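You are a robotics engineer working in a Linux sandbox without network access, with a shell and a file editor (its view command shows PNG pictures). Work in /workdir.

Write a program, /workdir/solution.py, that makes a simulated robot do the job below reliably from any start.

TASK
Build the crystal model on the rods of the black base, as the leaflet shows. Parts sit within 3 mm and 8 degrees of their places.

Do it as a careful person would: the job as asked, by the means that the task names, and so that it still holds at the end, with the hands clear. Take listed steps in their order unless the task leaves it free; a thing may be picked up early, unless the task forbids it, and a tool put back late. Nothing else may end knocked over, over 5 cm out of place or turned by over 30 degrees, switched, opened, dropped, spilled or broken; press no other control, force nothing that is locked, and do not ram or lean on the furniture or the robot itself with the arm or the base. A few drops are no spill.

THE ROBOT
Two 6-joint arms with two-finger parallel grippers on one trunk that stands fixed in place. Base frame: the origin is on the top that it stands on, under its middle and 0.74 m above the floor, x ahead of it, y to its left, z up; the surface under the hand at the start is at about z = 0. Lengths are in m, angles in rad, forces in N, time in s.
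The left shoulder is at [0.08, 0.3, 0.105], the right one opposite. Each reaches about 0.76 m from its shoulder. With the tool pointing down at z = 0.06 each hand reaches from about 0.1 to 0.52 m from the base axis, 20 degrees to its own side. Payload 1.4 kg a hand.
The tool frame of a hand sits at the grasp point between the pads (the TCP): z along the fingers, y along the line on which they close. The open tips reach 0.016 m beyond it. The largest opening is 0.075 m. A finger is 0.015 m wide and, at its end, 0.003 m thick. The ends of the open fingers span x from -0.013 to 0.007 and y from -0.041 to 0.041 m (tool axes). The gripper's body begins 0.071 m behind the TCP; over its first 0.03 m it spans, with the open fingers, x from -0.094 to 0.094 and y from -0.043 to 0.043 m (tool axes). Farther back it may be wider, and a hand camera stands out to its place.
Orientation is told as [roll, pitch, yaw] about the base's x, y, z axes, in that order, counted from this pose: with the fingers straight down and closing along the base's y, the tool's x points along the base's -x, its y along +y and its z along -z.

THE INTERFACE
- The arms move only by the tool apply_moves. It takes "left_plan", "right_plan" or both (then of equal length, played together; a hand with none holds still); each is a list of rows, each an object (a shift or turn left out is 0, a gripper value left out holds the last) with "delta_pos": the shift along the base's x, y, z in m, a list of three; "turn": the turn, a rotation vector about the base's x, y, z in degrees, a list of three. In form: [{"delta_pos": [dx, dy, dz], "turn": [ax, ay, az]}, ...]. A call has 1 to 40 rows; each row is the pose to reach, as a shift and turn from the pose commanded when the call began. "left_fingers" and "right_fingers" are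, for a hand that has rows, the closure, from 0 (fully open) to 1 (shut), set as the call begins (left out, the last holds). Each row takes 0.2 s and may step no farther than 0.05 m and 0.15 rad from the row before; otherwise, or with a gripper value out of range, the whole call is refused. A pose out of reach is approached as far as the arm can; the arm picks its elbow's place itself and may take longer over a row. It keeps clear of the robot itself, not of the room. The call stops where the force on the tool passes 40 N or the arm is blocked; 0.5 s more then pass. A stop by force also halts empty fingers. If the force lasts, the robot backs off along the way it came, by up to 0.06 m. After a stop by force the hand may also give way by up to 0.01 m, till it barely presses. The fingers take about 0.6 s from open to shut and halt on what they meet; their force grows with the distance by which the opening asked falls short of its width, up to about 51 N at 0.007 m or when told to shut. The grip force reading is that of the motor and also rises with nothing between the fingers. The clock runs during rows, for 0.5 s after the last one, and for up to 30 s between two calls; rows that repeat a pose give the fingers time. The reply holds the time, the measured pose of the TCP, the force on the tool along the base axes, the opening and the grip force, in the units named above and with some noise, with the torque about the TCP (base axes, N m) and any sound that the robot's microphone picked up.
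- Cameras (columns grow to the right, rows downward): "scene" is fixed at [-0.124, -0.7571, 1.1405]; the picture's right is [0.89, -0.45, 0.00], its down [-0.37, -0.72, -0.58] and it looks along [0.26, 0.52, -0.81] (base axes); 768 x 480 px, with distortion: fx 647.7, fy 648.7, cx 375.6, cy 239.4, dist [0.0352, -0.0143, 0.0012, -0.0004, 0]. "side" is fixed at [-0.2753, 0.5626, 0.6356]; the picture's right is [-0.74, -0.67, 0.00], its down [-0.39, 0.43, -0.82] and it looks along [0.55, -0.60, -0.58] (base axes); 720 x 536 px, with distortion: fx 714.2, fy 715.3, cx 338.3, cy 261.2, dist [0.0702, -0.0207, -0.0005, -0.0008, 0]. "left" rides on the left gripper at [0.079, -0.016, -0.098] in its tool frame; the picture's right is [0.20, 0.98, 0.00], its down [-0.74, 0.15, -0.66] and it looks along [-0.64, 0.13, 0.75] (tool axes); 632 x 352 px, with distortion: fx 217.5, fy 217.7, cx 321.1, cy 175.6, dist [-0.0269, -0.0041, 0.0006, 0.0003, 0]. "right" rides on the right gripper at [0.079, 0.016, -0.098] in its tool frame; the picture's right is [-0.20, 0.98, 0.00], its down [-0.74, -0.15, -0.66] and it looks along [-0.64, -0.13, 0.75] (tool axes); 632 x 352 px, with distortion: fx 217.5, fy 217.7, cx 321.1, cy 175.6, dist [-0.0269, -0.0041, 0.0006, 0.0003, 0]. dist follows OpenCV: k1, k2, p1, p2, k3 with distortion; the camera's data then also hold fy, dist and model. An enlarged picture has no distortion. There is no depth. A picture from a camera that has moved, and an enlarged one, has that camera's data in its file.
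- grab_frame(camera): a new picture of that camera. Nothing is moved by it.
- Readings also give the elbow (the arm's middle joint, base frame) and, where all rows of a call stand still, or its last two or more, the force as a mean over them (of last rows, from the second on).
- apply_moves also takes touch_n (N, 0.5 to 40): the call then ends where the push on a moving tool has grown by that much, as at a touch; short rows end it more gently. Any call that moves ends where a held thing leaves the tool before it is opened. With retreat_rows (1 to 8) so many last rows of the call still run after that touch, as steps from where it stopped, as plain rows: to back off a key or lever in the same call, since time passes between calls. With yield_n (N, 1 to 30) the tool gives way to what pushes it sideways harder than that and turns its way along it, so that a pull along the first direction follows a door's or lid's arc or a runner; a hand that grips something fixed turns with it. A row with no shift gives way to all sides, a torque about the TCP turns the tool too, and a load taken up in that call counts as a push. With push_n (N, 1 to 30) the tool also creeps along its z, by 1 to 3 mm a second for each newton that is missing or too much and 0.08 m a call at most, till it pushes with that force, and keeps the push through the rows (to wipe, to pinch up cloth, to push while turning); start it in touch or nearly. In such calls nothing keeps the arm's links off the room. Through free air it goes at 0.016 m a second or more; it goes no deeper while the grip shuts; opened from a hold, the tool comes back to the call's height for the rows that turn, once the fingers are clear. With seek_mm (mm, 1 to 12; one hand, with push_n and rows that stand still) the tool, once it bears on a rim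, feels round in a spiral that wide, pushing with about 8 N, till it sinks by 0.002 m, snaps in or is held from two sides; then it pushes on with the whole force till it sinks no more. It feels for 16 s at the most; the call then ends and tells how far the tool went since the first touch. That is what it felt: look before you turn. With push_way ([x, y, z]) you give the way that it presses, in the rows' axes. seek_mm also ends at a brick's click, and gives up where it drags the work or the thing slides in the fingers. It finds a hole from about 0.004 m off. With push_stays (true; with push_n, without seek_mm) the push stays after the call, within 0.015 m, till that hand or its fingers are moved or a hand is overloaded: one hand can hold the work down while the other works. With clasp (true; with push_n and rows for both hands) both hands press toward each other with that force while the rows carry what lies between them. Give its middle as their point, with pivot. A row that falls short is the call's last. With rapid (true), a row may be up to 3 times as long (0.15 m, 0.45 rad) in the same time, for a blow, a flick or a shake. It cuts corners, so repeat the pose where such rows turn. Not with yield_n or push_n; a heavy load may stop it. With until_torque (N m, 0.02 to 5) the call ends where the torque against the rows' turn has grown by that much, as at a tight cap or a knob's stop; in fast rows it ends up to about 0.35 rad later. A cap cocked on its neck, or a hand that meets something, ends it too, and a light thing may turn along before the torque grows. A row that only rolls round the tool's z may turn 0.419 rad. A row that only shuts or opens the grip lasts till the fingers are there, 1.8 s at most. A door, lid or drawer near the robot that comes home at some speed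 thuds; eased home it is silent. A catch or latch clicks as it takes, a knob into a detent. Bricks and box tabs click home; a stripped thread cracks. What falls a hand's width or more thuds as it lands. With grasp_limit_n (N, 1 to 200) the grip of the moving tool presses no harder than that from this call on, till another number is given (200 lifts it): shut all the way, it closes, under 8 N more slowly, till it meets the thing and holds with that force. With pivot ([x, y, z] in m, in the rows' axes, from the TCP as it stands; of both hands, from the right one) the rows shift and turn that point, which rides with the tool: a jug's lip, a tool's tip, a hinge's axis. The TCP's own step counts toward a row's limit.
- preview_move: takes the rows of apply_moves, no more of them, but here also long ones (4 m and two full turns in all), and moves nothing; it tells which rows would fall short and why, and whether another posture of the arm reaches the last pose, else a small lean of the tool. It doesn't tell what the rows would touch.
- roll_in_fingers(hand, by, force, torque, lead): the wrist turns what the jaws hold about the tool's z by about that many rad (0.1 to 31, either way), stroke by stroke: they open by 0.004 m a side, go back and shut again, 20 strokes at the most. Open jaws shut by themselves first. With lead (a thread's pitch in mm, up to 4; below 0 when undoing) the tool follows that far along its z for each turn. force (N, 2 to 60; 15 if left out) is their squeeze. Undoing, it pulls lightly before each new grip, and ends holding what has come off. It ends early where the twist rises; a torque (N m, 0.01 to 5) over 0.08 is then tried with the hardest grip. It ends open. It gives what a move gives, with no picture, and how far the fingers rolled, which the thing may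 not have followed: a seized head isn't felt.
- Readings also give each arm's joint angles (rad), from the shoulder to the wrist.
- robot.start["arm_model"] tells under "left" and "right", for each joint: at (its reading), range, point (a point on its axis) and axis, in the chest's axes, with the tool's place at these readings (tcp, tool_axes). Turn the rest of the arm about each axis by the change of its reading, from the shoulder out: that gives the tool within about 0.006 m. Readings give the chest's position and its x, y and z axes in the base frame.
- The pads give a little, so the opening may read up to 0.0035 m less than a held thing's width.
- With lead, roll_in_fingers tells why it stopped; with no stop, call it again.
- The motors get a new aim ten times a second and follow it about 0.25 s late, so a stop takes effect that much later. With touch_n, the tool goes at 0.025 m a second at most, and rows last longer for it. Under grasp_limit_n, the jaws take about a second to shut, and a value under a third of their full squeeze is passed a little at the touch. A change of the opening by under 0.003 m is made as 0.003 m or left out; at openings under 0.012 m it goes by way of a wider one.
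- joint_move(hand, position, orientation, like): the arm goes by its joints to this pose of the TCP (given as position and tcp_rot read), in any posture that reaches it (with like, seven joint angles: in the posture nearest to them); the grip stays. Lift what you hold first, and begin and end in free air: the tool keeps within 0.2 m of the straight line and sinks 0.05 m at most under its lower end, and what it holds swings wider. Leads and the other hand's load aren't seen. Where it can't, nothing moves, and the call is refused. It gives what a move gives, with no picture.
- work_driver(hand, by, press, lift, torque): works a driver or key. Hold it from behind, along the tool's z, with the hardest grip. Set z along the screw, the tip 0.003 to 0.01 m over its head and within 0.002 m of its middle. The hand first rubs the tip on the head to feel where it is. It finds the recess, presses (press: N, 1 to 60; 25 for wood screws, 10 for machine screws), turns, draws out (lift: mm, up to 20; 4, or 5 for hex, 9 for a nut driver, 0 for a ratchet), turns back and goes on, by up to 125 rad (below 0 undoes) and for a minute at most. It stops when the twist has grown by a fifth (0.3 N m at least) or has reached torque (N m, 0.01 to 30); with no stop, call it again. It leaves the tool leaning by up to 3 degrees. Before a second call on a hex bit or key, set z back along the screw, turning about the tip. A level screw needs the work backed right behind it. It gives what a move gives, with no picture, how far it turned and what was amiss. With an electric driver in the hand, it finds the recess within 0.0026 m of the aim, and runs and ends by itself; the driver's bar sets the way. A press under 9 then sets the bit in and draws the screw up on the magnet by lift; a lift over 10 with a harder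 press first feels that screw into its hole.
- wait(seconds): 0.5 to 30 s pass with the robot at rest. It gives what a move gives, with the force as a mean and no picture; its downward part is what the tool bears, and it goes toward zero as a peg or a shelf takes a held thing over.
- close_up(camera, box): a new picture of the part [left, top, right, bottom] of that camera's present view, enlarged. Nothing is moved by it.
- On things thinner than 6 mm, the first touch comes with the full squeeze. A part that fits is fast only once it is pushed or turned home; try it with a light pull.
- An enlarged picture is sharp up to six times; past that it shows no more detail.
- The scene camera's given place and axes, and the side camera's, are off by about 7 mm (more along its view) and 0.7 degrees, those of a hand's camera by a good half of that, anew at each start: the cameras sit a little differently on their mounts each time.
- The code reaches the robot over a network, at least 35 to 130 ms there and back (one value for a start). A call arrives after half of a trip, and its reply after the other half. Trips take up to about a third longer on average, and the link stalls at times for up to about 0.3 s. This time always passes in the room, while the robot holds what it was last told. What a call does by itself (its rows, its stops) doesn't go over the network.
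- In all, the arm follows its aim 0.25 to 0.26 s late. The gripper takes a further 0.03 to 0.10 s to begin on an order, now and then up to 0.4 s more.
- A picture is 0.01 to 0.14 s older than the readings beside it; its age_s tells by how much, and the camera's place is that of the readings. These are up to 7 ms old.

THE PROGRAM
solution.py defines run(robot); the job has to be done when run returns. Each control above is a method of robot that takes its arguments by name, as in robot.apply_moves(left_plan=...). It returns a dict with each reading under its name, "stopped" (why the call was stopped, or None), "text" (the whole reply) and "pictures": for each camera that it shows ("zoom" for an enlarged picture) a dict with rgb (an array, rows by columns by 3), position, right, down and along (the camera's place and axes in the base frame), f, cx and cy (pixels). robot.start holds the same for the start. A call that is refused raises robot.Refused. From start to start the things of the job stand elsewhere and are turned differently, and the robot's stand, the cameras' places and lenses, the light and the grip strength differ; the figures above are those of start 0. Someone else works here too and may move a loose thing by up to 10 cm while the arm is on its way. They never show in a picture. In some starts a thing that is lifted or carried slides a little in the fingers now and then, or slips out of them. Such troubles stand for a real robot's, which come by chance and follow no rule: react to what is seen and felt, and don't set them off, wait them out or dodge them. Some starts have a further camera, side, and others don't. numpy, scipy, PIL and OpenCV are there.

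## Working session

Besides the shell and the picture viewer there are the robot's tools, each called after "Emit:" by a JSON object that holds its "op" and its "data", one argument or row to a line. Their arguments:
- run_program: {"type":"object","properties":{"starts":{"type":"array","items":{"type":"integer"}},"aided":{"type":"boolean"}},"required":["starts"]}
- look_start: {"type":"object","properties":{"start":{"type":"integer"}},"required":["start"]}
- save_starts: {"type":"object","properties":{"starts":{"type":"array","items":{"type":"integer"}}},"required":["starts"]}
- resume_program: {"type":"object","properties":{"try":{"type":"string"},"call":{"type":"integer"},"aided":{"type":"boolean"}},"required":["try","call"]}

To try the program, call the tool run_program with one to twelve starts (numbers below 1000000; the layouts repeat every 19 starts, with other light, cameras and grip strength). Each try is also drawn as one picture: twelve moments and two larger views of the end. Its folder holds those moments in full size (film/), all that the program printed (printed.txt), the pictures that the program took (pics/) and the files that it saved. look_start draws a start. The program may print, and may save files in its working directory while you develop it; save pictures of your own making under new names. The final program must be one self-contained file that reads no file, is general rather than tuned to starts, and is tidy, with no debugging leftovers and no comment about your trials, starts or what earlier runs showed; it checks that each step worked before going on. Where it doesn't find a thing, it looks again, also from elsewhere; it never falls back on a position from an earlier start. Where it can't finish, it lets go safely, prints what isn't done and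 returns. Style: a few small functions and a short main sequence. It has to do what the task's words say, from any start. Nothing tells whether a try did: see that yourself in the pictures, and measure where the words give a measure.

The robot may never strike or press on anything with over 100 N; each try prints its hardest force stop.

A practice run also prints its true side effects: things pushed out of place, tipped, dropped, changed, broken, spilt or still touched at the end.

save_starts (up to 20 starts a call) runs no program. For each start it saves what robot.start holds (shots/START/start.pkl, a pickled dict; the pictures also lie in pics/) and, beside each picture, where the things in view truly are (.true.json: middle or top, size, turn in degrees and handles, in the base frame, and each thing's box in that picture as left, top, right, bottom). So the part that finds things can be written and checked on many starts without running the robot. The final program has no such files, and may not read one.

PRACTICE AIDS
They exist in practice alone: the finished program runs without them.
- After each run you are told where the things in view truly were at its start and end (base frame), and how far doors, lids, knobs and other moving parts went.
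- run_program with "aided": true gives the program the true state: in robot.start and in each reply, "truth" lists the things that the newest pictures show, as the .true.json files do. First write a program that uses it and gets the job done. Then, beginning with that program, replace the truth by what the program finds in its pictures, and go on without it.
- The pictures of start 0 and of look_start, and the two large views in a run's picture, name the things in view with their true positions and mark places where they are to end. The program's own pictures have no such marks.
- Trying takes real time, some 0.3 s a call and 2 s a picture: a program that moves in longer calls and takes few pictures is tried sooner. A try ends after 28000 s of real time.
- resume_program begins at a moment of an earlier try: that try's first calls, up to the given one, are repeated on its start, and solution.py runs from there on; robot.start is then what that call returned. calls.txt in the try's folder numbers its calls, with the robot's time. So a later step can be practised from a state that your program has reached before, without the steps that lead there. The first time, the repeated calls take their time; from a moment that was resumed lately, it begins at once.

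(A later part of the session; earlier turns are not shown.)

View /workdir/v/a.png

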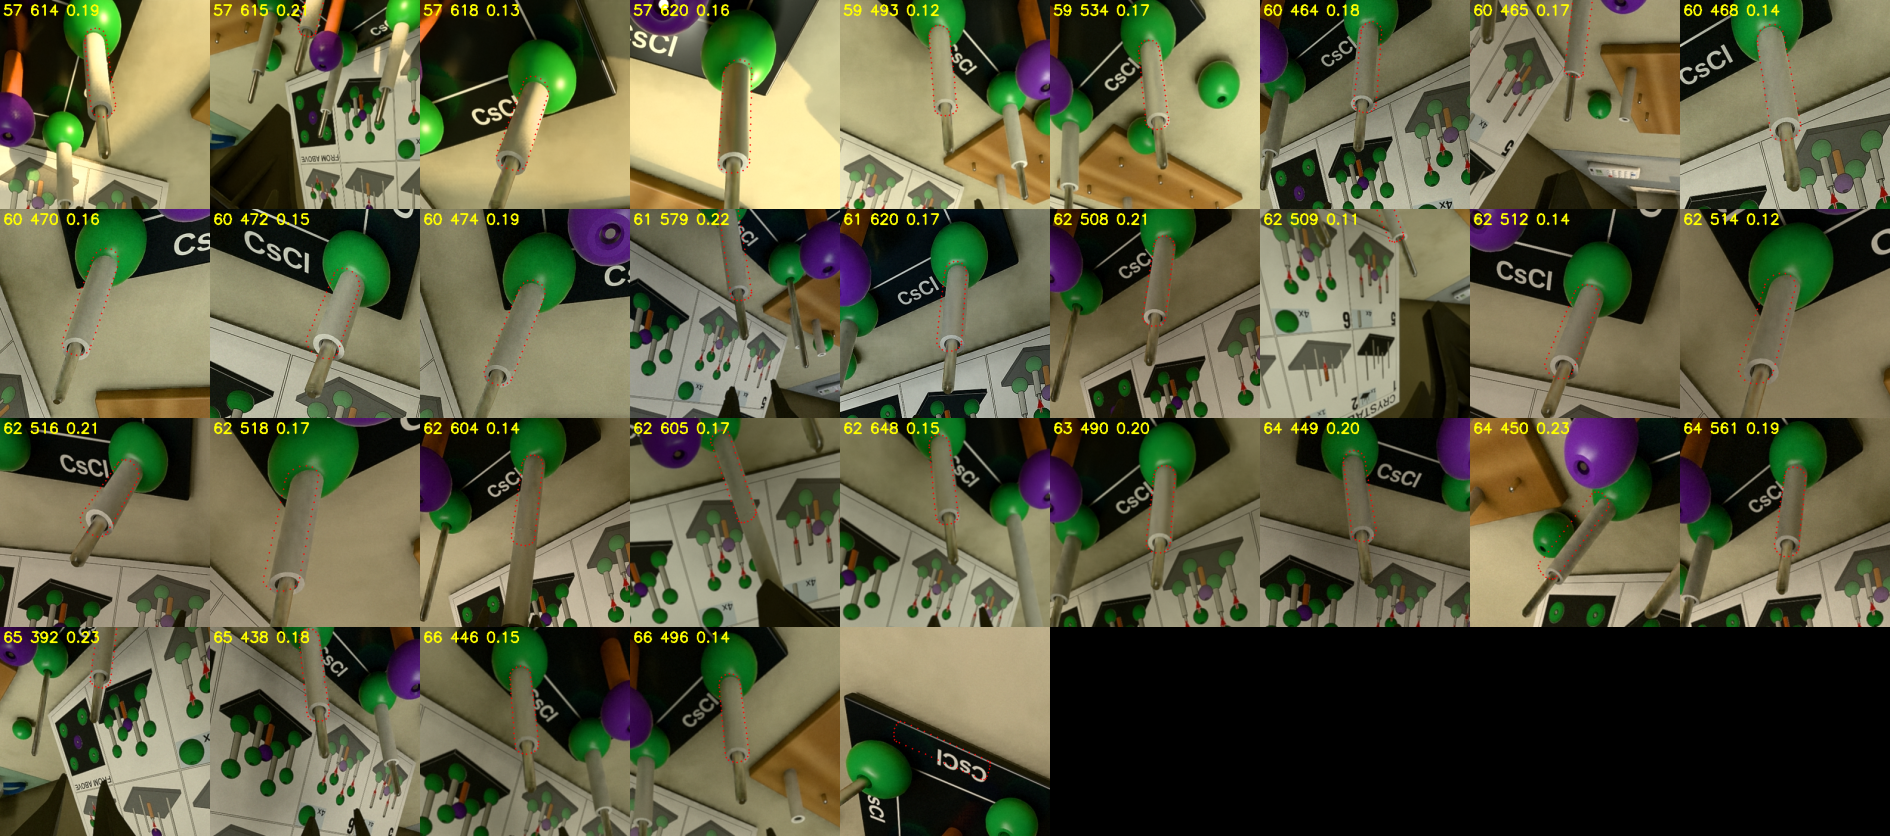

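```bash
cd /workdir && wc -l src/* && cat src/a_geo.py src/b_arm.py
```

```text
  118 src/a_geo.py
  182 src/b_arm.py
  106 src/c_base.py
  178 src/d_room.py
  125 src/e_setup.py
  187 src/f_parts.py
   95 src/g_find.py
  119 src/h_plan.py
  248 src/i_hand.py
  115 src/j_main.py
   46 src/z_dev.py
 1519 total
"""Builds the CsCl crystal model: threads spacers and balls on the rods in the leaflet's order."""
from contextlib import suppress
from functools import partial

import cv2
import numpy as np
from scipy.optimize import least_squares
from scipy.spatial import cKDTree
from scipy.spatial.transform import Rotation

X, Y, UP = np.eye(3)
RNG = np.random.default_rng(0)

# The kit.
PLATE_TOP, PLATE_HALF, SQUARE_HALF = 0.012, 0.075, 0.0445
ROD_RADIUS = 0.003
ROD_TIPS = np.array([[0, 0, 0.088]] + [[x, y, 0.133] for x in (-0.045, 0.045) for y in (-0.045, 0.045)])
BOARD_HALF, BOARD_TOP = np.array([0.065, 0.12]), 0.012
LEAFLET_HALF, LEAFLET_SLANT, LEAFLET_LEAN = 0.21, 0.31, 0.555

# The arms.
DOWN = np.diag([-1.0, 1.0, -1.0])
UPPER_ARM, FOREARM, CRANK = 0.264, np.hypot(0.245, 0.06), np.arctan2(0.06, 0.245)
WRIST_LINK, TCP_FROM_WRIST = 0.074, np.array([0.044, 0, 0.1662])
LIMITS = np.array([[-2.0, -1.5, 0.45, -1.5, -1.5, -2.0], [2.0, 2.0, 2.98, 1.5, 1.5, 2.0]])
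FINGERTIPS = np.array([[0.0053, -0.039, 0.016], [0.0053, 0.039, 0.016]])
WIDEST, EMPTY = 0.075, 0.006


# ---------------------------------------------------------------- geometry

def norm(v):
    return np.linalg.norm(v, axis=-1)


def unit(v):
    return v / (norm(v)[..., None] + 1e-12)


def turn(vector):
    return Rotation.from_rotvec(vector).as_matrix()


def turn_of(matrix):
    return Rotation.from_matrix(matrix).as_rotvec()


def about(axis, angle):
    return turn(np.multiply.outer(angle, axis))


def grid(*axes):
    return np.stack(np.meshgrid(*axes, indexing="ij"), -1)


def placed(points, p, R):
    """Points of a body at each of the given poses."""
    return points @ np.swapaxes(R, -1, -2) + p[..., None, :]


def hand_axes(heading, lean):
    """Tool axes with level jaws, the fingers leaning from straight down toward the heading."""
    return about(UP, heading) @ about(Y, -lean) @ DOWN


def links(side, q):
    """Shoulder, elbow, end of the forearm and wrist for the joint angles q."""
    yaw, lift, bend, pitch = q.T[:4]
    out = np.stack([np.cos(yaw), np.sin(yaw), 0 * yaw], -1)
    chain = [np.array([0.06, 0.3 * side, 0.105]) + 0.02 * out]
    for length, angle in (UPPER_ARM, lift), (FOREARM, lift + bend - CRANK), (WRIST_LINK, lift + bend + pitch):
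        chain.append(chain[-1] + length * (out * np.sin(angle)[..., None] + UP * np.cos(angle)[..., None]))
    return np.stack(chain)


def forward(side, q):
    yaw, lift, bend, pitch, sway, roll = q.T
    R = about(UP, yaw) @ about(Y, lift + bend + pitch - np.pi) @ about(X, sway) @ about(UP, roll) @ DOWN
    return links(side, q)[-1] + R @ TCP_FROM_WRIST, R


def inverse(side, p, R):
    """Joint angles for tool poses; a pose out of reach gives a stretched arm, outside LIMITS."""
    x, y, z = (p - R @ TCP_FROM_WRIST - [0.06, 0.3 * side, 0.105]).T
    yaw = np.arctan2(y, x)
    M = about(UP, -yaw) @ R
    lean, sway = np.arctan2(M[..., 0, 2], -M[..., 2, 2]), np.arcsin(np.clip(M[..., 1, 2], -1, 1))
    M = about(X, -sway) @ about(Y, lean) @ M @ DOWN
    r, z = np.hypot(x, y) - 0.02 - WRIST_LINK * np.sin(lean), z + WRIST_LINK * np.cos(lean)
    cosine = (r * r + z * z - UPPER_ARM ** 2 - FOREARM ** 2) / (2 * UPPER_ARM * FOREARM)
    elbow = np.arccos(np.clip(cosine, -1, 1))
    lift = np.arctan2(r, z) - np.arctan2(FOREARM * np.sin(elbow), UPPER_ARM + FOREARM * np.cos(elbow))
    bend = elbow + CRANK
    return np.stack([yaw, lift, bend, np.pi - lean - lift - bend, sway, np.arctan2(M[..., 1, 0], M[..., 0, 0])], -1)


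def shell(low, high, step):
    """Points on the faces of a box."""
    points = grid(*[np.linspace(a, b, int((b - a) / step) + 2) for a, b in zip(low, high)]).reshape(-1, 3)
    return points[(np.isclose(points, low) | np.isclose(points, high)).any(1)]


def boxed(points, half):
    """Corners of cubes round the points."""
    return (np.reshape(points, (-1, 1, 3)) + shell([-half] * 3, [half] * 3, 1)).reshape(-1, 3)


def hand_pieces(side, opening):
    """Surface points of the two fingers, the slide, the motors, the strut and the camera, in the tool frame."""
    finger = np.unique(np.vstack([shell([max(-0.006 - back, -0.095), opening / 2, 0.016 - back],
                                        [0.007, opening / 2 + min(0.003 + 0.33 * back, 0.026), 0.016 - back], 0.009)
                                  for back in np.arange(0, 0.08, 0.007)]), axis=0)
    slide = max(0.044, opening / 2 + 0.026)
    return [finger, finger * [1, -1, 1],
            shell([-0.097, -slide, -0.08], [0.007, slide, -0.064], 0.012),
            shell([-0.1, -0.036, -0.2], [-0.014, 0.036, -0.087], 0.025),
            shell([-0.015, -0.018, -0.122], [0.075, 0.018, -0.11], 0.015),
            shell([0.071, -0.018 * side - 0.016, -0.124], [0.103, -0.018 * side + 0.016, -0.092], 0.012)]


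# ---------------------------------------------------------------- arms

class Trouble(Exception):
    """A step did not work out."""


class Arm:
    """One arm. Its poses are true ones: the readings corrected by the calibration."""

    def __init__(self, robot, name, side):
        self.robot, self.name, self.side = robot, name, side
        self.offsets, self.mount_error = np.zeros(6), np.zeros(6)
        self.held = None
        self.take(robot.start)
        self.command = self.read

    def take(self, reply):
        R = Rotation.from_euler("xyz", reply[self.name + "_tcp_rot"]).as_matrix() @ DOWN
        self.read = inverse(self.side, np.array(reply[self.name + "_position"]), R)
        self.opening = reply[self.name + "_opening"]

    @property
    def q(self):
        return self.read + self.offsets

    @property
    def pose(self):
        return forward(self.side, self.q)

    def mount(self, error):
        """The camera's place and axes (right, down, along) in the tool frame."""
        along, right = unit(np.array([[-0.6427, 0.1333 * self.side, 0.7545], [0.2031 * self.side, 0.9792, 0]]))
        axes = np.array([right, np.cross(along, right), along]).T
        return [0.0786, -0.016 * self.side, -0.0982] + error[:3], turn(error[3:]) @ axes

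    def camera(self, q, error=None):
        p, R = forward(self.side, q)
        place, axes = self.mount(self.mount_error if error is None else error)
        return p + R @ place, R @ axes

    def leeway(self, q):
        """How far the joints are from their nearest limit; negative out of reach."""
        return np.min([np.minimum(a - LIMITS[0], LIMITS[1] - a) for a in (q, q - self.offsets)], axis=(0, -1))

    def shape(self):
        return np.vstack([*hand_pieces(self.side, self.opening), *([self.held.box(0.005)] if self.held else [])])

    def body(self, q):
        """Points on the hand and points along the links, for each posture."""
        joints = links(self.side, q)
        bones = np.concatenate([np.linspace(joints[k], joints[k + 1], 9, axis=1) for k in range(3)], axis=1)
        return placed(self.shape()[::7], *forward(self.side, q)), bones

    def own_room(self, q):
        """Gap between the hand and its own upper arm."""
        hand, bones = self.body(q)
        return norm(hand[:, :, None] - bones[:, None, :9]).min((1, 2)) - 0.04

    def send(self, commands, **options):
        (p0, R0), (p, R) = forward(self.side, self.command), forward(self.side, np.array(commands))
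        rows = [{"delta_pos": d.tolist(), "turn": t.tolist()} for d, t in zip(p - p0, np.degrees(turn_of(R @ R0.T)))]
        reply = self.robot.apply_moves(**{self.name + "_plan": rows}, **options)
        self.take(reply)
        self.command = self.read if reply["stopped"] else commands[-1]
        if reply["stopped"]:
            raise Trouble(f"the {self.name} arm stopped: {reply['stopped']}")

    def play(self, waypoints, **options):
        """Command these joint angles in turn, in steps that the robot accepts."""
        commands = [self.command]
        for goal in waypoints:
            p, R = forward(self.side, np.linspace(commands[-1], goal, 20))
            stride = max(norm(np.diff(p, axis=0)).max() / 0.04, norm(turn_of(R[1:] @ R[:-1].swapaxes(1, 2))).max() / 0.13)
            commands += list(np.linspace(commands[-1], goal, int(20 * stride) + 2)[1:])
        for first in range(1, len(commands), 40):
            self.send(commands[first:first + 40], **options)

    def travel(self, waypoints):
        """Move through free air, joint by joint in step."""
        self.play(np.array([*waypoints, waypoints[-1]]) - self.offsets)
        if norm(self.pose[0] - forward(self.side, waypoints[-1])[0]) > 0.035:
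            raise Trouble(f"the {self.name} arm was held up")
        self.command = self.command + 0.3 * (self.read - self.command)

    def follow(self, postures, **options):
        """Move through postures nearby, allowing for the present lag behind the command."""
        self.play(postures + self.command - self.q, **options)

    def slide(self, p, R, stride=0.012, **options):
        """Move straight to a pose nearby."""
        p0, R0 = self.pose
        swing = turn_of(R @ R0.T)
        t = np.linspace(0, 1, int(max(norm(p - p0) / stride, norm(swing) / 0.08)) + 2)[1:, None]
        self.follow(inverse(self.side, p0 + t * (p - p0), turn(t * swing) @ R0), **options)

    def settle(self, p, R, tolerance=0.001, tries=5):
        for _ in range(tries):
            if norm(self.pose[0] - p) > tolerance:
                self.slide(p, R)

    def jaws(self, opening, force=200, rows=3):
        self.play([self.command] * rows, grasp_limit_n=force, **{self.name + "_fingers": 1 - opening / WIDEST})

    def holds(self):
        """Ease off, and tell whether there is still something between the fingers."""
        self.play([self.read] * 3)
        return self.opening > EMPTY

    def look(self, points=None, border=12):
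        """A picture from this hand, enlarged on the points if there are any."""
        if points is None:
            return View(self, self.robot.grab_frame(camera=self.name)["pictures"][self.name])
        pixels = wide_pixels(points, *self.camera(self.q))
        low, high = pixels.min(0) - border, pixels.max(0) + border
        size = np.minimum(PICTURE * max(*(high - low) / PICTURE, 1 / 6), PICTURE)
        corner = np.clip((low + high - size) / 2, 0, PICTURE - size)
        reply = self.robot.close_up(camera=self.name, box=[int(v) for v in (*corner, *corner + size)])
        return View(self, reply["pictures"]["zoom"])


# ---------------------------------------------------------------- pictures

PICTURE, FOCAL, CENTRE = np.array([632, 352]), 217.5, np.array([321.1, 175.6])


def wide_pixels(points, p, R):
    local = (points - p[..., None, :]) @ R
    return CENTRE + FOCAL * local[..., :2] / np.maximum(local[..., 2:], 1e-3)


def blur(image, sigma):
    return cv2.GaussianBlur(image, (0, 0), sigma)


class View:
    """A hand camera's picture without distortion, with the place that it was taken from."""

    def __init__(self, arm, picture):
        self.arm, self.f, self.centre = arm, picture["f"], np.array([picture["cx"], picture["cy"]])
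        self.rgb = picture["rgb"].astype(np.float32)
        if "dist" in picture:
            K = np.array([[self.f, 0, self.centre[0]], [0, self.f, self.centre[1]], [0, 0, 1]])
            self.rgb = cv2.undistort(self.rgb, K, np.array(picture["dist"]))
        self.grey = self.rgb.mean(2)
        self.opening = arm.opening
        place, axes = arm.mount(np.zeros(6))
        tool = np.array([picture[k] for k in ("right", "down", "along")]).T @ axes.T
        self.read = inverse(arm.side, picture["position"] - tool @ place, tool)
        self.place()

    def place(self):
        self.p, self.R = self.arm.camera(self.read + self.arm.offsets)

    def past_hand(self, image):
        """The image with NaN where the camera's own hand is in the way."""
        place, axes = self.arm.mount(self.arm.mount_error)
        image = image.copy()
        for piece in hand_pieces(self.arm.side, self.opening - 0.003)[:3]:
            pixels = (wide_pixels(piece, place, axes) - CENTRE) * self.f / FOCAL + self.centre
            cv2.fillConvexPoly(image, cv2.convexHull(np.int32(pixels)), [np.nan] * 4)
        return image

    def pixels(self, points):
        local = (points - self.p) @ self.R
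        return self.centre + self.f * local[..., :2] / np.maximum(local[..., 2:], 1e-3)

    def rays(self, pixels):
        flat = (pixels - self.centre) / self.f
        return unit(flat @ self.R.T[:2] + self.R[:, 2])

    def scale(self, point):
        """Pixels to the metre at a point."""
        return self.f / norm(point - self.p)

    def at(self, image, points):
        """The image's values where the points appear; NaN outside the picture."""
        pixels = self.pixels(points).reshape(-1, 2).astype(np.float32)
        table = np.resize(pixels, (len(pixels) // 1024 + 1, 1024, 2))
        values = cv2.remap(image, table, None, cv2.INTER_LINEAR, borderValue=[np.nan] * 4)
        return values.reshape(-1, *image.shape[2:])[:len(pixels)].reshape(points.shape[:-1] + image.shape[2:])
```

```bash
cd /workdir && cat src/c_base.py src/d_room.py src/e_setup.py
```

```text
# ---------------------------------------------------------------- the base

def on_base(base, points):
    """Points of the base, whose pose is [x, y, rise, turn vector], in the room."""
    return points @ turn(base[3:]).T + base[:3]


def square(half, count=40):
    """Points on the four sides of a square on the plate, and the sides' outward normals."""
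    normals = np.repeat([X, Y, -X, -Y], count, axis=0)
    along = np.tile(np.linspace(-0.85, 0.85, count), 4)[:, None]
    return half * (normals + along * np.cross(UP, normals)) + PLATE_TOP * UP, normals


def ridge(profile, width, axis):
    """How clearly each sample is a bright line on a dark ground, from 0 to 1."""
    ground = np.maximum(np.roll(profile, width, axis), np.roll(profile, -width, axis))
    return np.nan_to_num(np.clip((profile - ground) / (profile + 15), 0, 1))


def spot_base(view, around, reach, rise):
    """Rough pose of the base: where four long bright lines make a square on a dark plate."""
    steps = np.arange(-reach - 0.09, reach + 0.09, 0.001)
    found = []
    for yaw in around[5] + np.radians(np.arange(-45, 45, 3)):
        points = grid(steps, steps, [PLATE_TOP + rise])[:, :, 0] @ about(UP, yaw).T + [*around[:2], 0]
        top = view.at(view.grey, points)
        score = -cv2.blur(np.nan_to_num(top, nan=150), (140, 140)) / 150
        for axis in 0, 1:
            lines = np.minimum(ridge(top, 3, axis), 0.3) / 0.3
            lines = cv2.blur(cv2.dilate(lines, np.ones(np.roll([2, 1], axis))), tuple(np.roll([75, 1], axis)))
            lines = blur(cv2.dilate(lines, np.ones(np.roll([7, 1], axis))), 2)
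            score += np.roll(lines, 44, axis) + np.roll(lines, -44, axis)
        inner = score[90:-90, 90:-90]
        found.append((inner.max(), *points[90:-90, 90:-90].reshape(-1, 3)[inner.argmax(), :2], rise, 0, 0, yaw))
    return np.array(max(found)[1:])


def fit_base(view, base):
    """Pose of the base from its white square, and the share of the square that was seen."""
    points, normals = square(SQUARE_HALF)
    image, start = blur(view.grey, max(0.6, 0.0004 * view.scale(base[:3]))), base
    for reach, run in (40, 25), (30, 25), (15, 9), (6, 1), (6, 1):
        shifts = np.arange(-reach - 14, reach + 15)[:, None] * 0.0002
        across = on_base(base, points[:, None] + shifts * normals[:, None])
        lines = ridge(view.at(image, across), 14, 1)[:, 14:-14]
        if run > 1:
            lines = np.vstack([cv2.blur(np.sqrt(side), (5, run)) for side in np.split(lines, 4)])
        seen = lines.max(1) > 0.08
        weights = np.clip(lines - 0.8 * lines.max(1, keepdims=True), 1e-6, None)[..., None]
        rays = unit((across[:, 14:-14] * weights).sum(1) / weights.sum(1) - view.p)[seen]

        def misses(b):
            aside = unit(np.cross(rays, np.cross(UP, normals[seen]) @ turn(b[3:]).T))
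            return np.r_[((on_base(b, points[seen]) - view.p) * aside).sum(1) * 1000, (b - start) * 3]

        fit = least_squares(misses, base, loss="cauchy", f_scale=reach / 30, x_scale=[1] * 3 + [10] * 3)
        base = fit.x
    return base, (np.abs(fit.fun[:-6]) < 0.35).sum() / len(points)


def sight_base(arm, around, reach, rises=(-0.02, 0, 0.02), least=0.72):
    """Look for the base within reach of a place: the view, and the pose that it shows or None."""
    view = arm.look(square(0.06 + 0.6 * reach, 2)[0] + [*around[:2], 0], border=20)
    base, share = max((fit_base(view, spot_base(view, around, reach, rise)) for rise in rises), key=lambda fit: fit[1])
    say('sight base', arm.name, reach, base, round(share, 2))
    return view, base if share > least else None


def find_fingertips(views):
    """Pixels of the two open fingertips, which stay put while the background changes."""
    stack = np.percentile([v.grey for v in views], 70, axis=0).astype(np.float32)
    tips = []
    for guess in wide_pixels(FINGERTIPS, *views[0].arm.mount(np.zeros(6))):
        corner = guess.astype(int) - [35, 30]
        patch = cv2.resize(stack[corner[1]:, corner[0]:][:70, :70], None, fx=4, fy=4, interpolation=cv2.INTER_CUBIC)
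        dark = patch < 0.6 * np.percentile(patch[-60:], 10) + 0.4 * np.median(patch[:100])
        count, labels = cv2.connectedComponents(cv2.morphologyEx(np.uint8(dark), cv2.MORPH_OPEN, np.ones((5, 5))))
        rows, columns = np.nonzero(labels == 1 + np.bincount(labels[-60:].ravel(), minlength=count)[1:].argmax())
        tips.append(corner + np.array([columns[rows < rows.min() + 8].mean() + 0.5, rows.min()]) / 4 - 0.5)
    return np.array(tips)


def calibrate(arms, sightings, fingertips, base):
    """Fit joint offsets and camera mounts to (view, base as seen in it) pairs; gives the base's pose."""
    relative = [(v, (b[:3] + 0.05 * turn(b[3:])[:, 2] - v.p) @ v.R, v.R.T @ turn(b[3:])) for v, b in sightings]

    def misses(x):
        errors = dict(zip(arms, x[3:].reshape(2, 12)))
        out = [x[3:] / np.tile([0.04] * 6 + [0.005] * 3 + [0.01] * 3, 2)]
        out += [2 * (wide_pixels(FINGERTIPS, *a.mount(errors[a][6:])) - fingertips[a]).ravel() for a in arms]
        for view, middle, axes in relative:
            p, R = view.arm.camera(view.read + errors[view.arm][:6], errors[view.arm][6:])
            twist = turn_of(R @ axes @ about(UP, -x[2]))
            out += [(p + R @ middle - [x[0], x[1], 0.05]) * 800, twist * 200]
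        return np.concatenate(out)

    fit = least_squares(misses, np.r_[base[[0, 1, 5]], np.zeros(24)], loss="soft_l1", x_scale=0.01)
    say('misfit mm', (norm(fit.fun[32:].reshape(-1, 6)[:, :3]) / 0.8).round(1))
    if norm(fit.fun[32:].reshape(-1, 6)[:, :3]).max() > 0.015 * 800:
        raise Trouble("the views of the base do not agree")
    for arm, error in zip(arms, fit.x[3:].reshape(2, 12)):
        arm.offsets, arm.mount_error = error[:6], error[6:]
    return np.array([*fit.x[:2], 0, 0, 0, fit.x[2]])


# ---------------------------------------------------------------- keeping clear

CELL, CORNER = 0.002, np.array([-0.3, -0.9])
FLOOR = grid(CORNER[0] + CELL * np.arange(600), CORNER[1] + CELL * np.arange(900))
AHEAD = np.array([0.35, 0.03, 0, 0, 0, 0])
MARGINS, TALLEST_PART = (0.004, 0.009, 0.018), 0.07
PEGS = grid([-0.035, 0.035], [-0.09, -0.03, 0.03, 0.09], [0.024]).reshape(-1, 3)


def turned(points, x, y, yaw):
    """Points on the table in the frame of a thing that stands at x, y, yaw."""
    return (points[..., :2] - [x, y]) @ about(UP, yaw)[:2, :2]


class Scene:
    """What is known of the table, and the two arms over it."""

    def __init__(self, robot):
        self.arms = [Arm(robot, "left", 1), Arm(robot, "right", -1)]
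        self.base, self.leaflet = AHEAD, AHEAD[:3] + 0.2 * X
        self.boards, self.parts, self.lost = [], [], []

    def other(self, arm):
        return self.arms[arm is self.arms[0]]

    def tip(self, rod):
        return on_base(self.base, ROD_TIPS[rod])

    def loose(self, kind):
        return [part for part in self.parts if part.kind is kind and part.rod is None]

    def stack(self, rod):
        return [part for part in self.parts if part.rod == rod]

    def seat(self, rod):
        """Height of what is on the rod so far."""
        return PLATE_TOP + sum(2 * part.kind.half for part in self.stack(rod))

    def in_line(self, rod, sights):
        """0 to 1 for each line of sight to a rod: how nearly another rod lines up with it."""
        others = np.array([self.tip(k) for k in range(5) if k != rod]) - self.tip(rod)
        return np.maximum(1 - abs(unit(np.cross(sights, UP)) @ others.T).min(1) / 0.02, 0)

    def missing(self, kind):
        return kind.count - sum(part.kind is kind for part in self.parts)

    def open_table(self, points):
        """Whether points lie where loose parts can be: not behind the leaflet or the wall."""
        back, aside = np.moveaxis(turned(points, *self.leaflet), -1, 0)
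        return back < np.where(abs(aside) > LEAFLET_HALF + 0.005, 0.17, -0.002)

    def relief(self, skip_part=None, skip_rod=None):
        """Height maps of the table, widened by each of MARGINS; the last allows for things being moved."""
        heights = np.where(FLOOR[..., 0] > self.leaflet[0] + 0.19, 1, 0).astype(np.float32)
        heights[(FLOOR[..., 0] < 0.01) & (abs(FLOOR[..., 1]) < 0.035)] = 1
        for pose, half in [(self.base[[0, 1, 5]], PLATE_HALF)] + [(board, BOARD_HALF) for board in self.boards]:
            heights[(abs(turned(FLOOR, *pose)) < half).all(-1)] = BOARD_TOP
        back, aside = np.moveaxis(turned(FLOOR, *self.leaflet), -1, 0)
        slope = np.clip((back + 0.004) / np.tan(LEAFLET_LEAN), 0, LEAFLET_SLANT * np.cos(LEAFLET_LEAN))
        heights = np.maximum(heights, slope * (abs(aside) < LEAFLET_HALF + 0.008), dtype=np.float32)
        posts = [((0.03, 0, 0.12), 0.05), ((0.06, 0.3, 0.13), 0.045), ((0.06, -0.3, 0.13), 0.045)]
        posts += [(self.tip(rod), ROD_RADIUS) for rod in range(5) if rod != skip_rod]
        posts += [(peg, ROD_RADIUS) for x, y, yaw in self.boards for peg in PEGS @ about(UP, yaw).T + [x, y, 0]]
        posts += [post for part in self.parts if part is not skip_part for post in part.posts()]
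        for top, radius in posts:
            i, j = np.int32((top[:2] - CORNER) / CELL)
            near = np.s_[max(i - 30, 0):i + 30, max(j - 30, 0):j + 30]
            heights[near] = np.maximum(heights[near], top[2] * (norm(FLOOR[near] - top[:2]) < radius))
        discs = [cv2.getStructuringElement(cv2.MORPH_ELLIPSE, (2 * round(m / CELL) + 1,) * 2) for m in MARGINS]
        fine, medium, coarse = [cv2.dilate(heights, disc) for disc in discs]
        if all(part.rod is None for part in self.parts):
            coarse = np.maximum(coarse, ROD_TIPS[1, 2] * (norm(FLOOR - self.base[:2]) < 0.15))
        return fine, medium, np.maximum(coarse, TALLEST_PART)

    def elbow_room(self, arm, q, ahead=()):
        """Least gap, for each posture, between the arm and the other one, now and in the postures ahead of it."""
        other = self.other(arm)
        (hand, bones), (other_hand, other_bones) = arm.body(q), other.body(np.array([other.q, *ahead]))
        return np.min([cKDTree(np.vstack(theirs)).query(mine)[0].min(1) - girth for mine, theirs, girth in (
            (hand, other_hand, 0.03), (hand, other_bones, 0.06), (bones, other_hand, 0.06), (bones, other_bones, 0.08))], axis=0)

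    def clearance(self, arm, q, heights):
        """For each posture, the gaps to the table's things, the arm itself and the other arm; positive where free."""
        return np.c_[headroom(arm.shape(), *forward(arm.side, q), heights) - 0.012, arm.own_room(q), self.elbow_room(arm, q)]

    def route(self, arm, goal, heights):
        """Waypoints of a free way to the goal, or None."""
        least = np.minimum([0, -0.01, -0.01], self.clearance(arm, arm.q[None], heights) - 0.003)

        def free(a, b):
            return (self.clearance(arm, np.linspace(a, b, int(abs(a - b).max() / 0.06) + 3), heights) > least).all()

        if free(arm.q, goal):
            return [goal]
        detours = arm.q + RNG.uniform(-0.1, 1.1, (400, 1)) * (goal - arm.q)
        detours += RNG.normal([0, -0.6, -0.1, 0, 0, 0], 0.4, (400, 6)) * RNG.uniform(0.2, 1.3, (400, 1))
        detours = detours[arm.leeway(detours) > 0]
        detours = detours[np.argsort(norm(detours - arm.q) + norm(detours - goal))]
        detours = detours[self.clearance(arm, detours, heights).min(1) > 0.01][:60]
        for detour in detours:
            if free(arm.q, detour) and free(detour, goal):
                return [detour, goal]
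        first = next((d for d in detours[::-1] if free(arm.q, d)), None)
        second = next((d for d in detours[::-1] if first is not None and free(d, goal) and free(first, d)), None)
        return None if second is None else [first, second, goal]

    def go(self, arm, *goals):
        """Move the arm to the first of these postures that it has a way to."""
        heights = self.relief()[-1]
        if headroom(arm.shape(), *arm.pose, heights) < 0.008:
            self.rise(arm)
        for goal in goals:
            waypoints = self.route(arm, goal, heights)
            if waypoints:
                return arm.travel(waypoints)
        raise Trouble(f"no free way for the {arm.name} arm")

    def park(self, arm):
        if abs(arm.q - parked(arm)).max() > 0.1:
            self.go(arm, parked(arm))

    def make_room(self, arm, point):
        """Park the other arm if it is near the point."""
        other = self.other(arm)
        if norm(other.body(other.q[None])[0][..., :2] - point[:2]).min() < 0.3:
            self.park(other)

    def column(self, arm, p, R):
        """Postures from a pose straight up to where the hand can travel; it tips only where it must."""
        heights, postures = self.relief()[-1], [inverse(arm.side, p, R)]
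        angles = 0.04 * np.arange(-3, 4)
        tips = about(unit(np.cross(p - links(arm.side, arm.q)[0], UP)), angles)
        while headroom(arm.shape(), p, R, heights) < 0.016 and len(postures) < 20:
            p = p + 0.012 * UP
            q = inverse(arm.side, p, tips @ R)
            best = (np.minimum(arm.leeway(q), 0.04) - 0.25 * abs(angles)).argmax()
            R = tips[best] @ R
            postures.append(q[best])
        return np.array(postures)

    def rise(self, arm):
        arm.follow(self.column(arm, *arm.pose))

    def go_over(self, arm, p, R):
        """Bring the hand over a pose; gives the postures that lead down to it."""
        self.make_room(arm, p)
        way = self.column(arm, p, R)[::-1]
        self.go(arm, way[0])
        return way

    def viewpoints(self, arm, target, distances, rows=(45, 85), count=3000):
        """Free postures from which the hand camera has the target in clear view, and its sight lines."""
        place, axes = arm.mount(arm.mount_error)
        R = turn(RNG.normal(0, 0.2, (count, 3))) @ hand_axes(RNG.uniform(-2.5, 2.5, count), RNG.uniform(-0.4, 1.3, count))
        pixels = RNG.uniform([210, rows[0]], [430, rows[1]], (count, 2))
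        sights = (R @ axes @ unit(np.c_[(pixels - CENTRE) / FOCAL, np.ones(count)])[..., None])[..., 0]
        q = inverse(arm.side, target - sights * RNG.uniform(*distances, (count, 1)) - R @ place, R)
        fine, _, coarse = self.relief()
        lines = target - sights * np.arange(0.035, distances[0], 0.006)[:, None, None]
        keep = np.flatnonzero((arm.leeway(q) > 0) & (height_over(lines, fine).min(0) > 0))[:300]
        keep = keep[self.clearance(arm, q[keep], coarse).min(1) > 0.01] if len(keep) else keep
        return q[keep], sights[keep]


def parked(arm):
    return np.array([0.7 * arm.side, -0.15, 1.55, 1.25, 0, 0])


def height_over(points, heights):
    cells = np.clip(np.int32((points[..., :2] - CORNER) / CELL + 0.5), 0, np.array(heights.shape) - 1)
    return points[..., 2] - heights[cells[..., 0], cells[..., 1]]


def headroom(shape, p, R, heights):
    """How far each pose of a hand could sink before it touches; fingertips may come closest."""
    return (height_over(placed(shape, p, R), heights) - np.clip(0.15 * (0.016 - shape[:, 2]), 0, 0.008)).min(-1)


# ---------------------------------------------------------------- getting to know the table

def first_look(scene):
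    """Find the base roughly, from high over the shoulders."""
    for arm, heading in [(a, h) for h in (0.7, 0.45, 1.0) for a in scene.arms]:
        arm.travel([np.array([-heading * arm.side, -0.25, 1.68, 1.45, 0, 0])])
        _, base = sight_base(arm, AHEAD, 0.2)
        arm.travel([parked(arm)])
        if base is not None:
            return base * [1, 1, 0, 0, 0, 1]
    raise Trouble("the base was not found")


def circle_base(scene, arm, wide):
    """Sightings of the base from varied postures of an arm; a wide view from each posture is added to wide."""
    sightings, visited = [], [arm.q]
    while len(sightings) < 7 and len(visited) < 15:
        q, sights = scene.viewpoints(arm, scene.base[:3], (0.22, 0.36), count=6000)
        q = q[sights[:, 2] < -0.62]
        novelty = np.min([norm((q - v) * [2, 1, 1, 1.5, 1.5, 0.6]) for v in visited], axis=0)
        scene.go(arm, *q[np.argsort(-novelty)[:8]])
        visited.append(arm.q)
        wide.append(arm.look())
        for reach in 0.05, 0.15:
            view, base = sight_base(arm, scene.base, reach)
            if base is not None:
                scene.base = base * [1, 1, 0, 0, 0, 1]
                sightings.append((view, base))
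                break
    scene.park(arm)
    if len(sightings) < 4:
        raise Trouble(f"the {arm.name} camera could not make out the base")
    return sightings


def calibrate_on_base(scene):
    """Calibrate both arms and place the base; gives the wide views taken on the way."""
    for arm in scene.arms:
        arm.travel([np.r_[arm.q[0], parked(arm)[1:]], parked(arm)])
    scene.base, wide = first_look(scene), []
    scene.leaflet = scene.base[:3] + 0.05 * X
    sightings = [sighting for arm in scene.arms for sighting in circle_base(scene, arm, wide)]
    tips = {arm: find_fingertips([v for v in wide if v.arm is arm]) for arm in scene.arms}
    scene.base = calibrate(scene.arms, sightings, tips, scene.base)
    for view in wide:
        view.place()
    return wide


def relocate_base(scene, arm):
    """Look whether the base still stands where it did, and follow it with what is on its rods if not."""
    scene.park(scene.other(arm))
    for _ in range(4):
        q, sights = scene.viewpoints(arm, scene.base[:3], (0.24, 0.36))
        scene.go(arm, *q[np.argsort(sights[:, 2] + 0.3 * RNG.random(len(q)))[:8]])
        _, base = sight_base(arm, scene.base, 0.12, rises=[0], least=0.4)
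        if base is not None and norm(base[2:5] * [10, 1, 1]) < 0.1:
            if norm((base - scene.base)[[0, 1, 5]] * [1, 1, 0.06]) > 0.004:
                scene.base = base * [1, 1, 0, 0, 0, 1]
                for part in scene.parts:
                    if part.rod is not None:
                        part.centre[:2] = scene.tip(part.rod)[:2]
            return


def find_leaflet(views, base):
    """x, y and yaw of the middle of the leaflet's foot: the plane on which all views agree."""
    def sheet(x, yaw, aside, slant):
        return grid([0], aside, slant)[0] @ (about(UP, yaw) @ about(Y, LEAFLET_LEAN)).T + [x, base[1], 0]

    def agreement(x, yaw):
        points = sheet(x, yaw, np.arange(-0.2, 0.2, 0.008), np.arange(0.03, 0.25, 0.008))
        values = np.nan_to_num([view.at(texture, points) for view, texture in zip(views, textures)])
        return (values.sum(0) ** 2 - (values ** 2).sum(0)).mean()

    shades = [np.log(v.grey + 20) for v in views]
    textures = [v.past_hand(np.tanh(6 * (blur(s, 1.5) - blur(s, 6)))) for v, s in zip(views, shades)]
    best = np.array([base[0] + 0.17, 0])
    for count, step in (10, 1), (4, 0.25):
        steps = np.arange(-count, count + 1) * step
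        best = max(best + grid(0.012 * steps, 0.06 * steps).reshape(-1, 2), key=lambda pose: agreement(*pose))
    aside = np.arange(-0.45, 0.45, 0.003)
    shade = mosaic(views, [s - np.median(s) for s in shades], sheet(*best, aside, np.arange(0.03, 0.28, 0.005)))
    upper, lower = shade[:, 28:].mean(1), shade[:, :16].mean(1)
    fit = np.convolve(upper, np.ones(140), "same") - 0.5 * np.convolve(lower, np.r_[np.zeros(106), np.ones(30), np.zeros(4)], "same")
    return np.r_[sheet(*best, [aside[fit.argmax()]], [0])[0, 0, :2], best[1]]


def mosaic(views, images, points):
    """What most views show at the points."""
    values = np.ma.masked_invalid([v.at(v.past_hand(image), points) for v, image in zip(views, images)])
    return np.ma.median(values, axis=0).filled(0)


def survey(scene, spots):
    """Wide views from above that show each of the spots on the table about twice."""
    def showing(arm, q, points):
        p, R = arm.camera(q)
        pixels = wide_pixels(points, p, R)
        clear = ((pixels > 12) & (pixels < [620, 135])).all(-1)
        return clear * np.minimum(2 * sharpness(p[..., None, :], points), 1)

    views, spots = [], spots[scene.open_table(spots)]
    for arm in scene.arms:
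        mine = spots[spots[:, 1] * arm.side > 0]
        if len(mine):
            scene.park(scene.other(arm))
            q, _ = scene.viewpoints(arm, mine[RNG.integers(len(mine), size=3000)], (0.22, 0.34))
            shown, wanted = showing(arm, q, mine), np.ones(len(mine))
            while len(q) and (shown @ wanted).max() > 1 + 0.03 * len(mine):
                best = np.argsort(-shown @ wanted / (1 + 0.1 * norm(q - arm.q)))[:8]
                scene.go(arm, *q[best])
                views.append(arm.look())
                shown[best[0]], wanted = 0, wanted * (1 - 0.75 * showing(arm, arm.q, mine))
    return views


def sharpness(eye, points):
    """How well an eye sees points on the table: best from near and from above."""
    return (0.3 * (eye - points)[..., 2] / norm(eye - points) ** 2) ** 2


TABLE = grid(np.arange(0.11, 0.62, 0.03), np.arange(-0.555, 0.56, 0.03), [0.02]).reshape(-1, 3)
```

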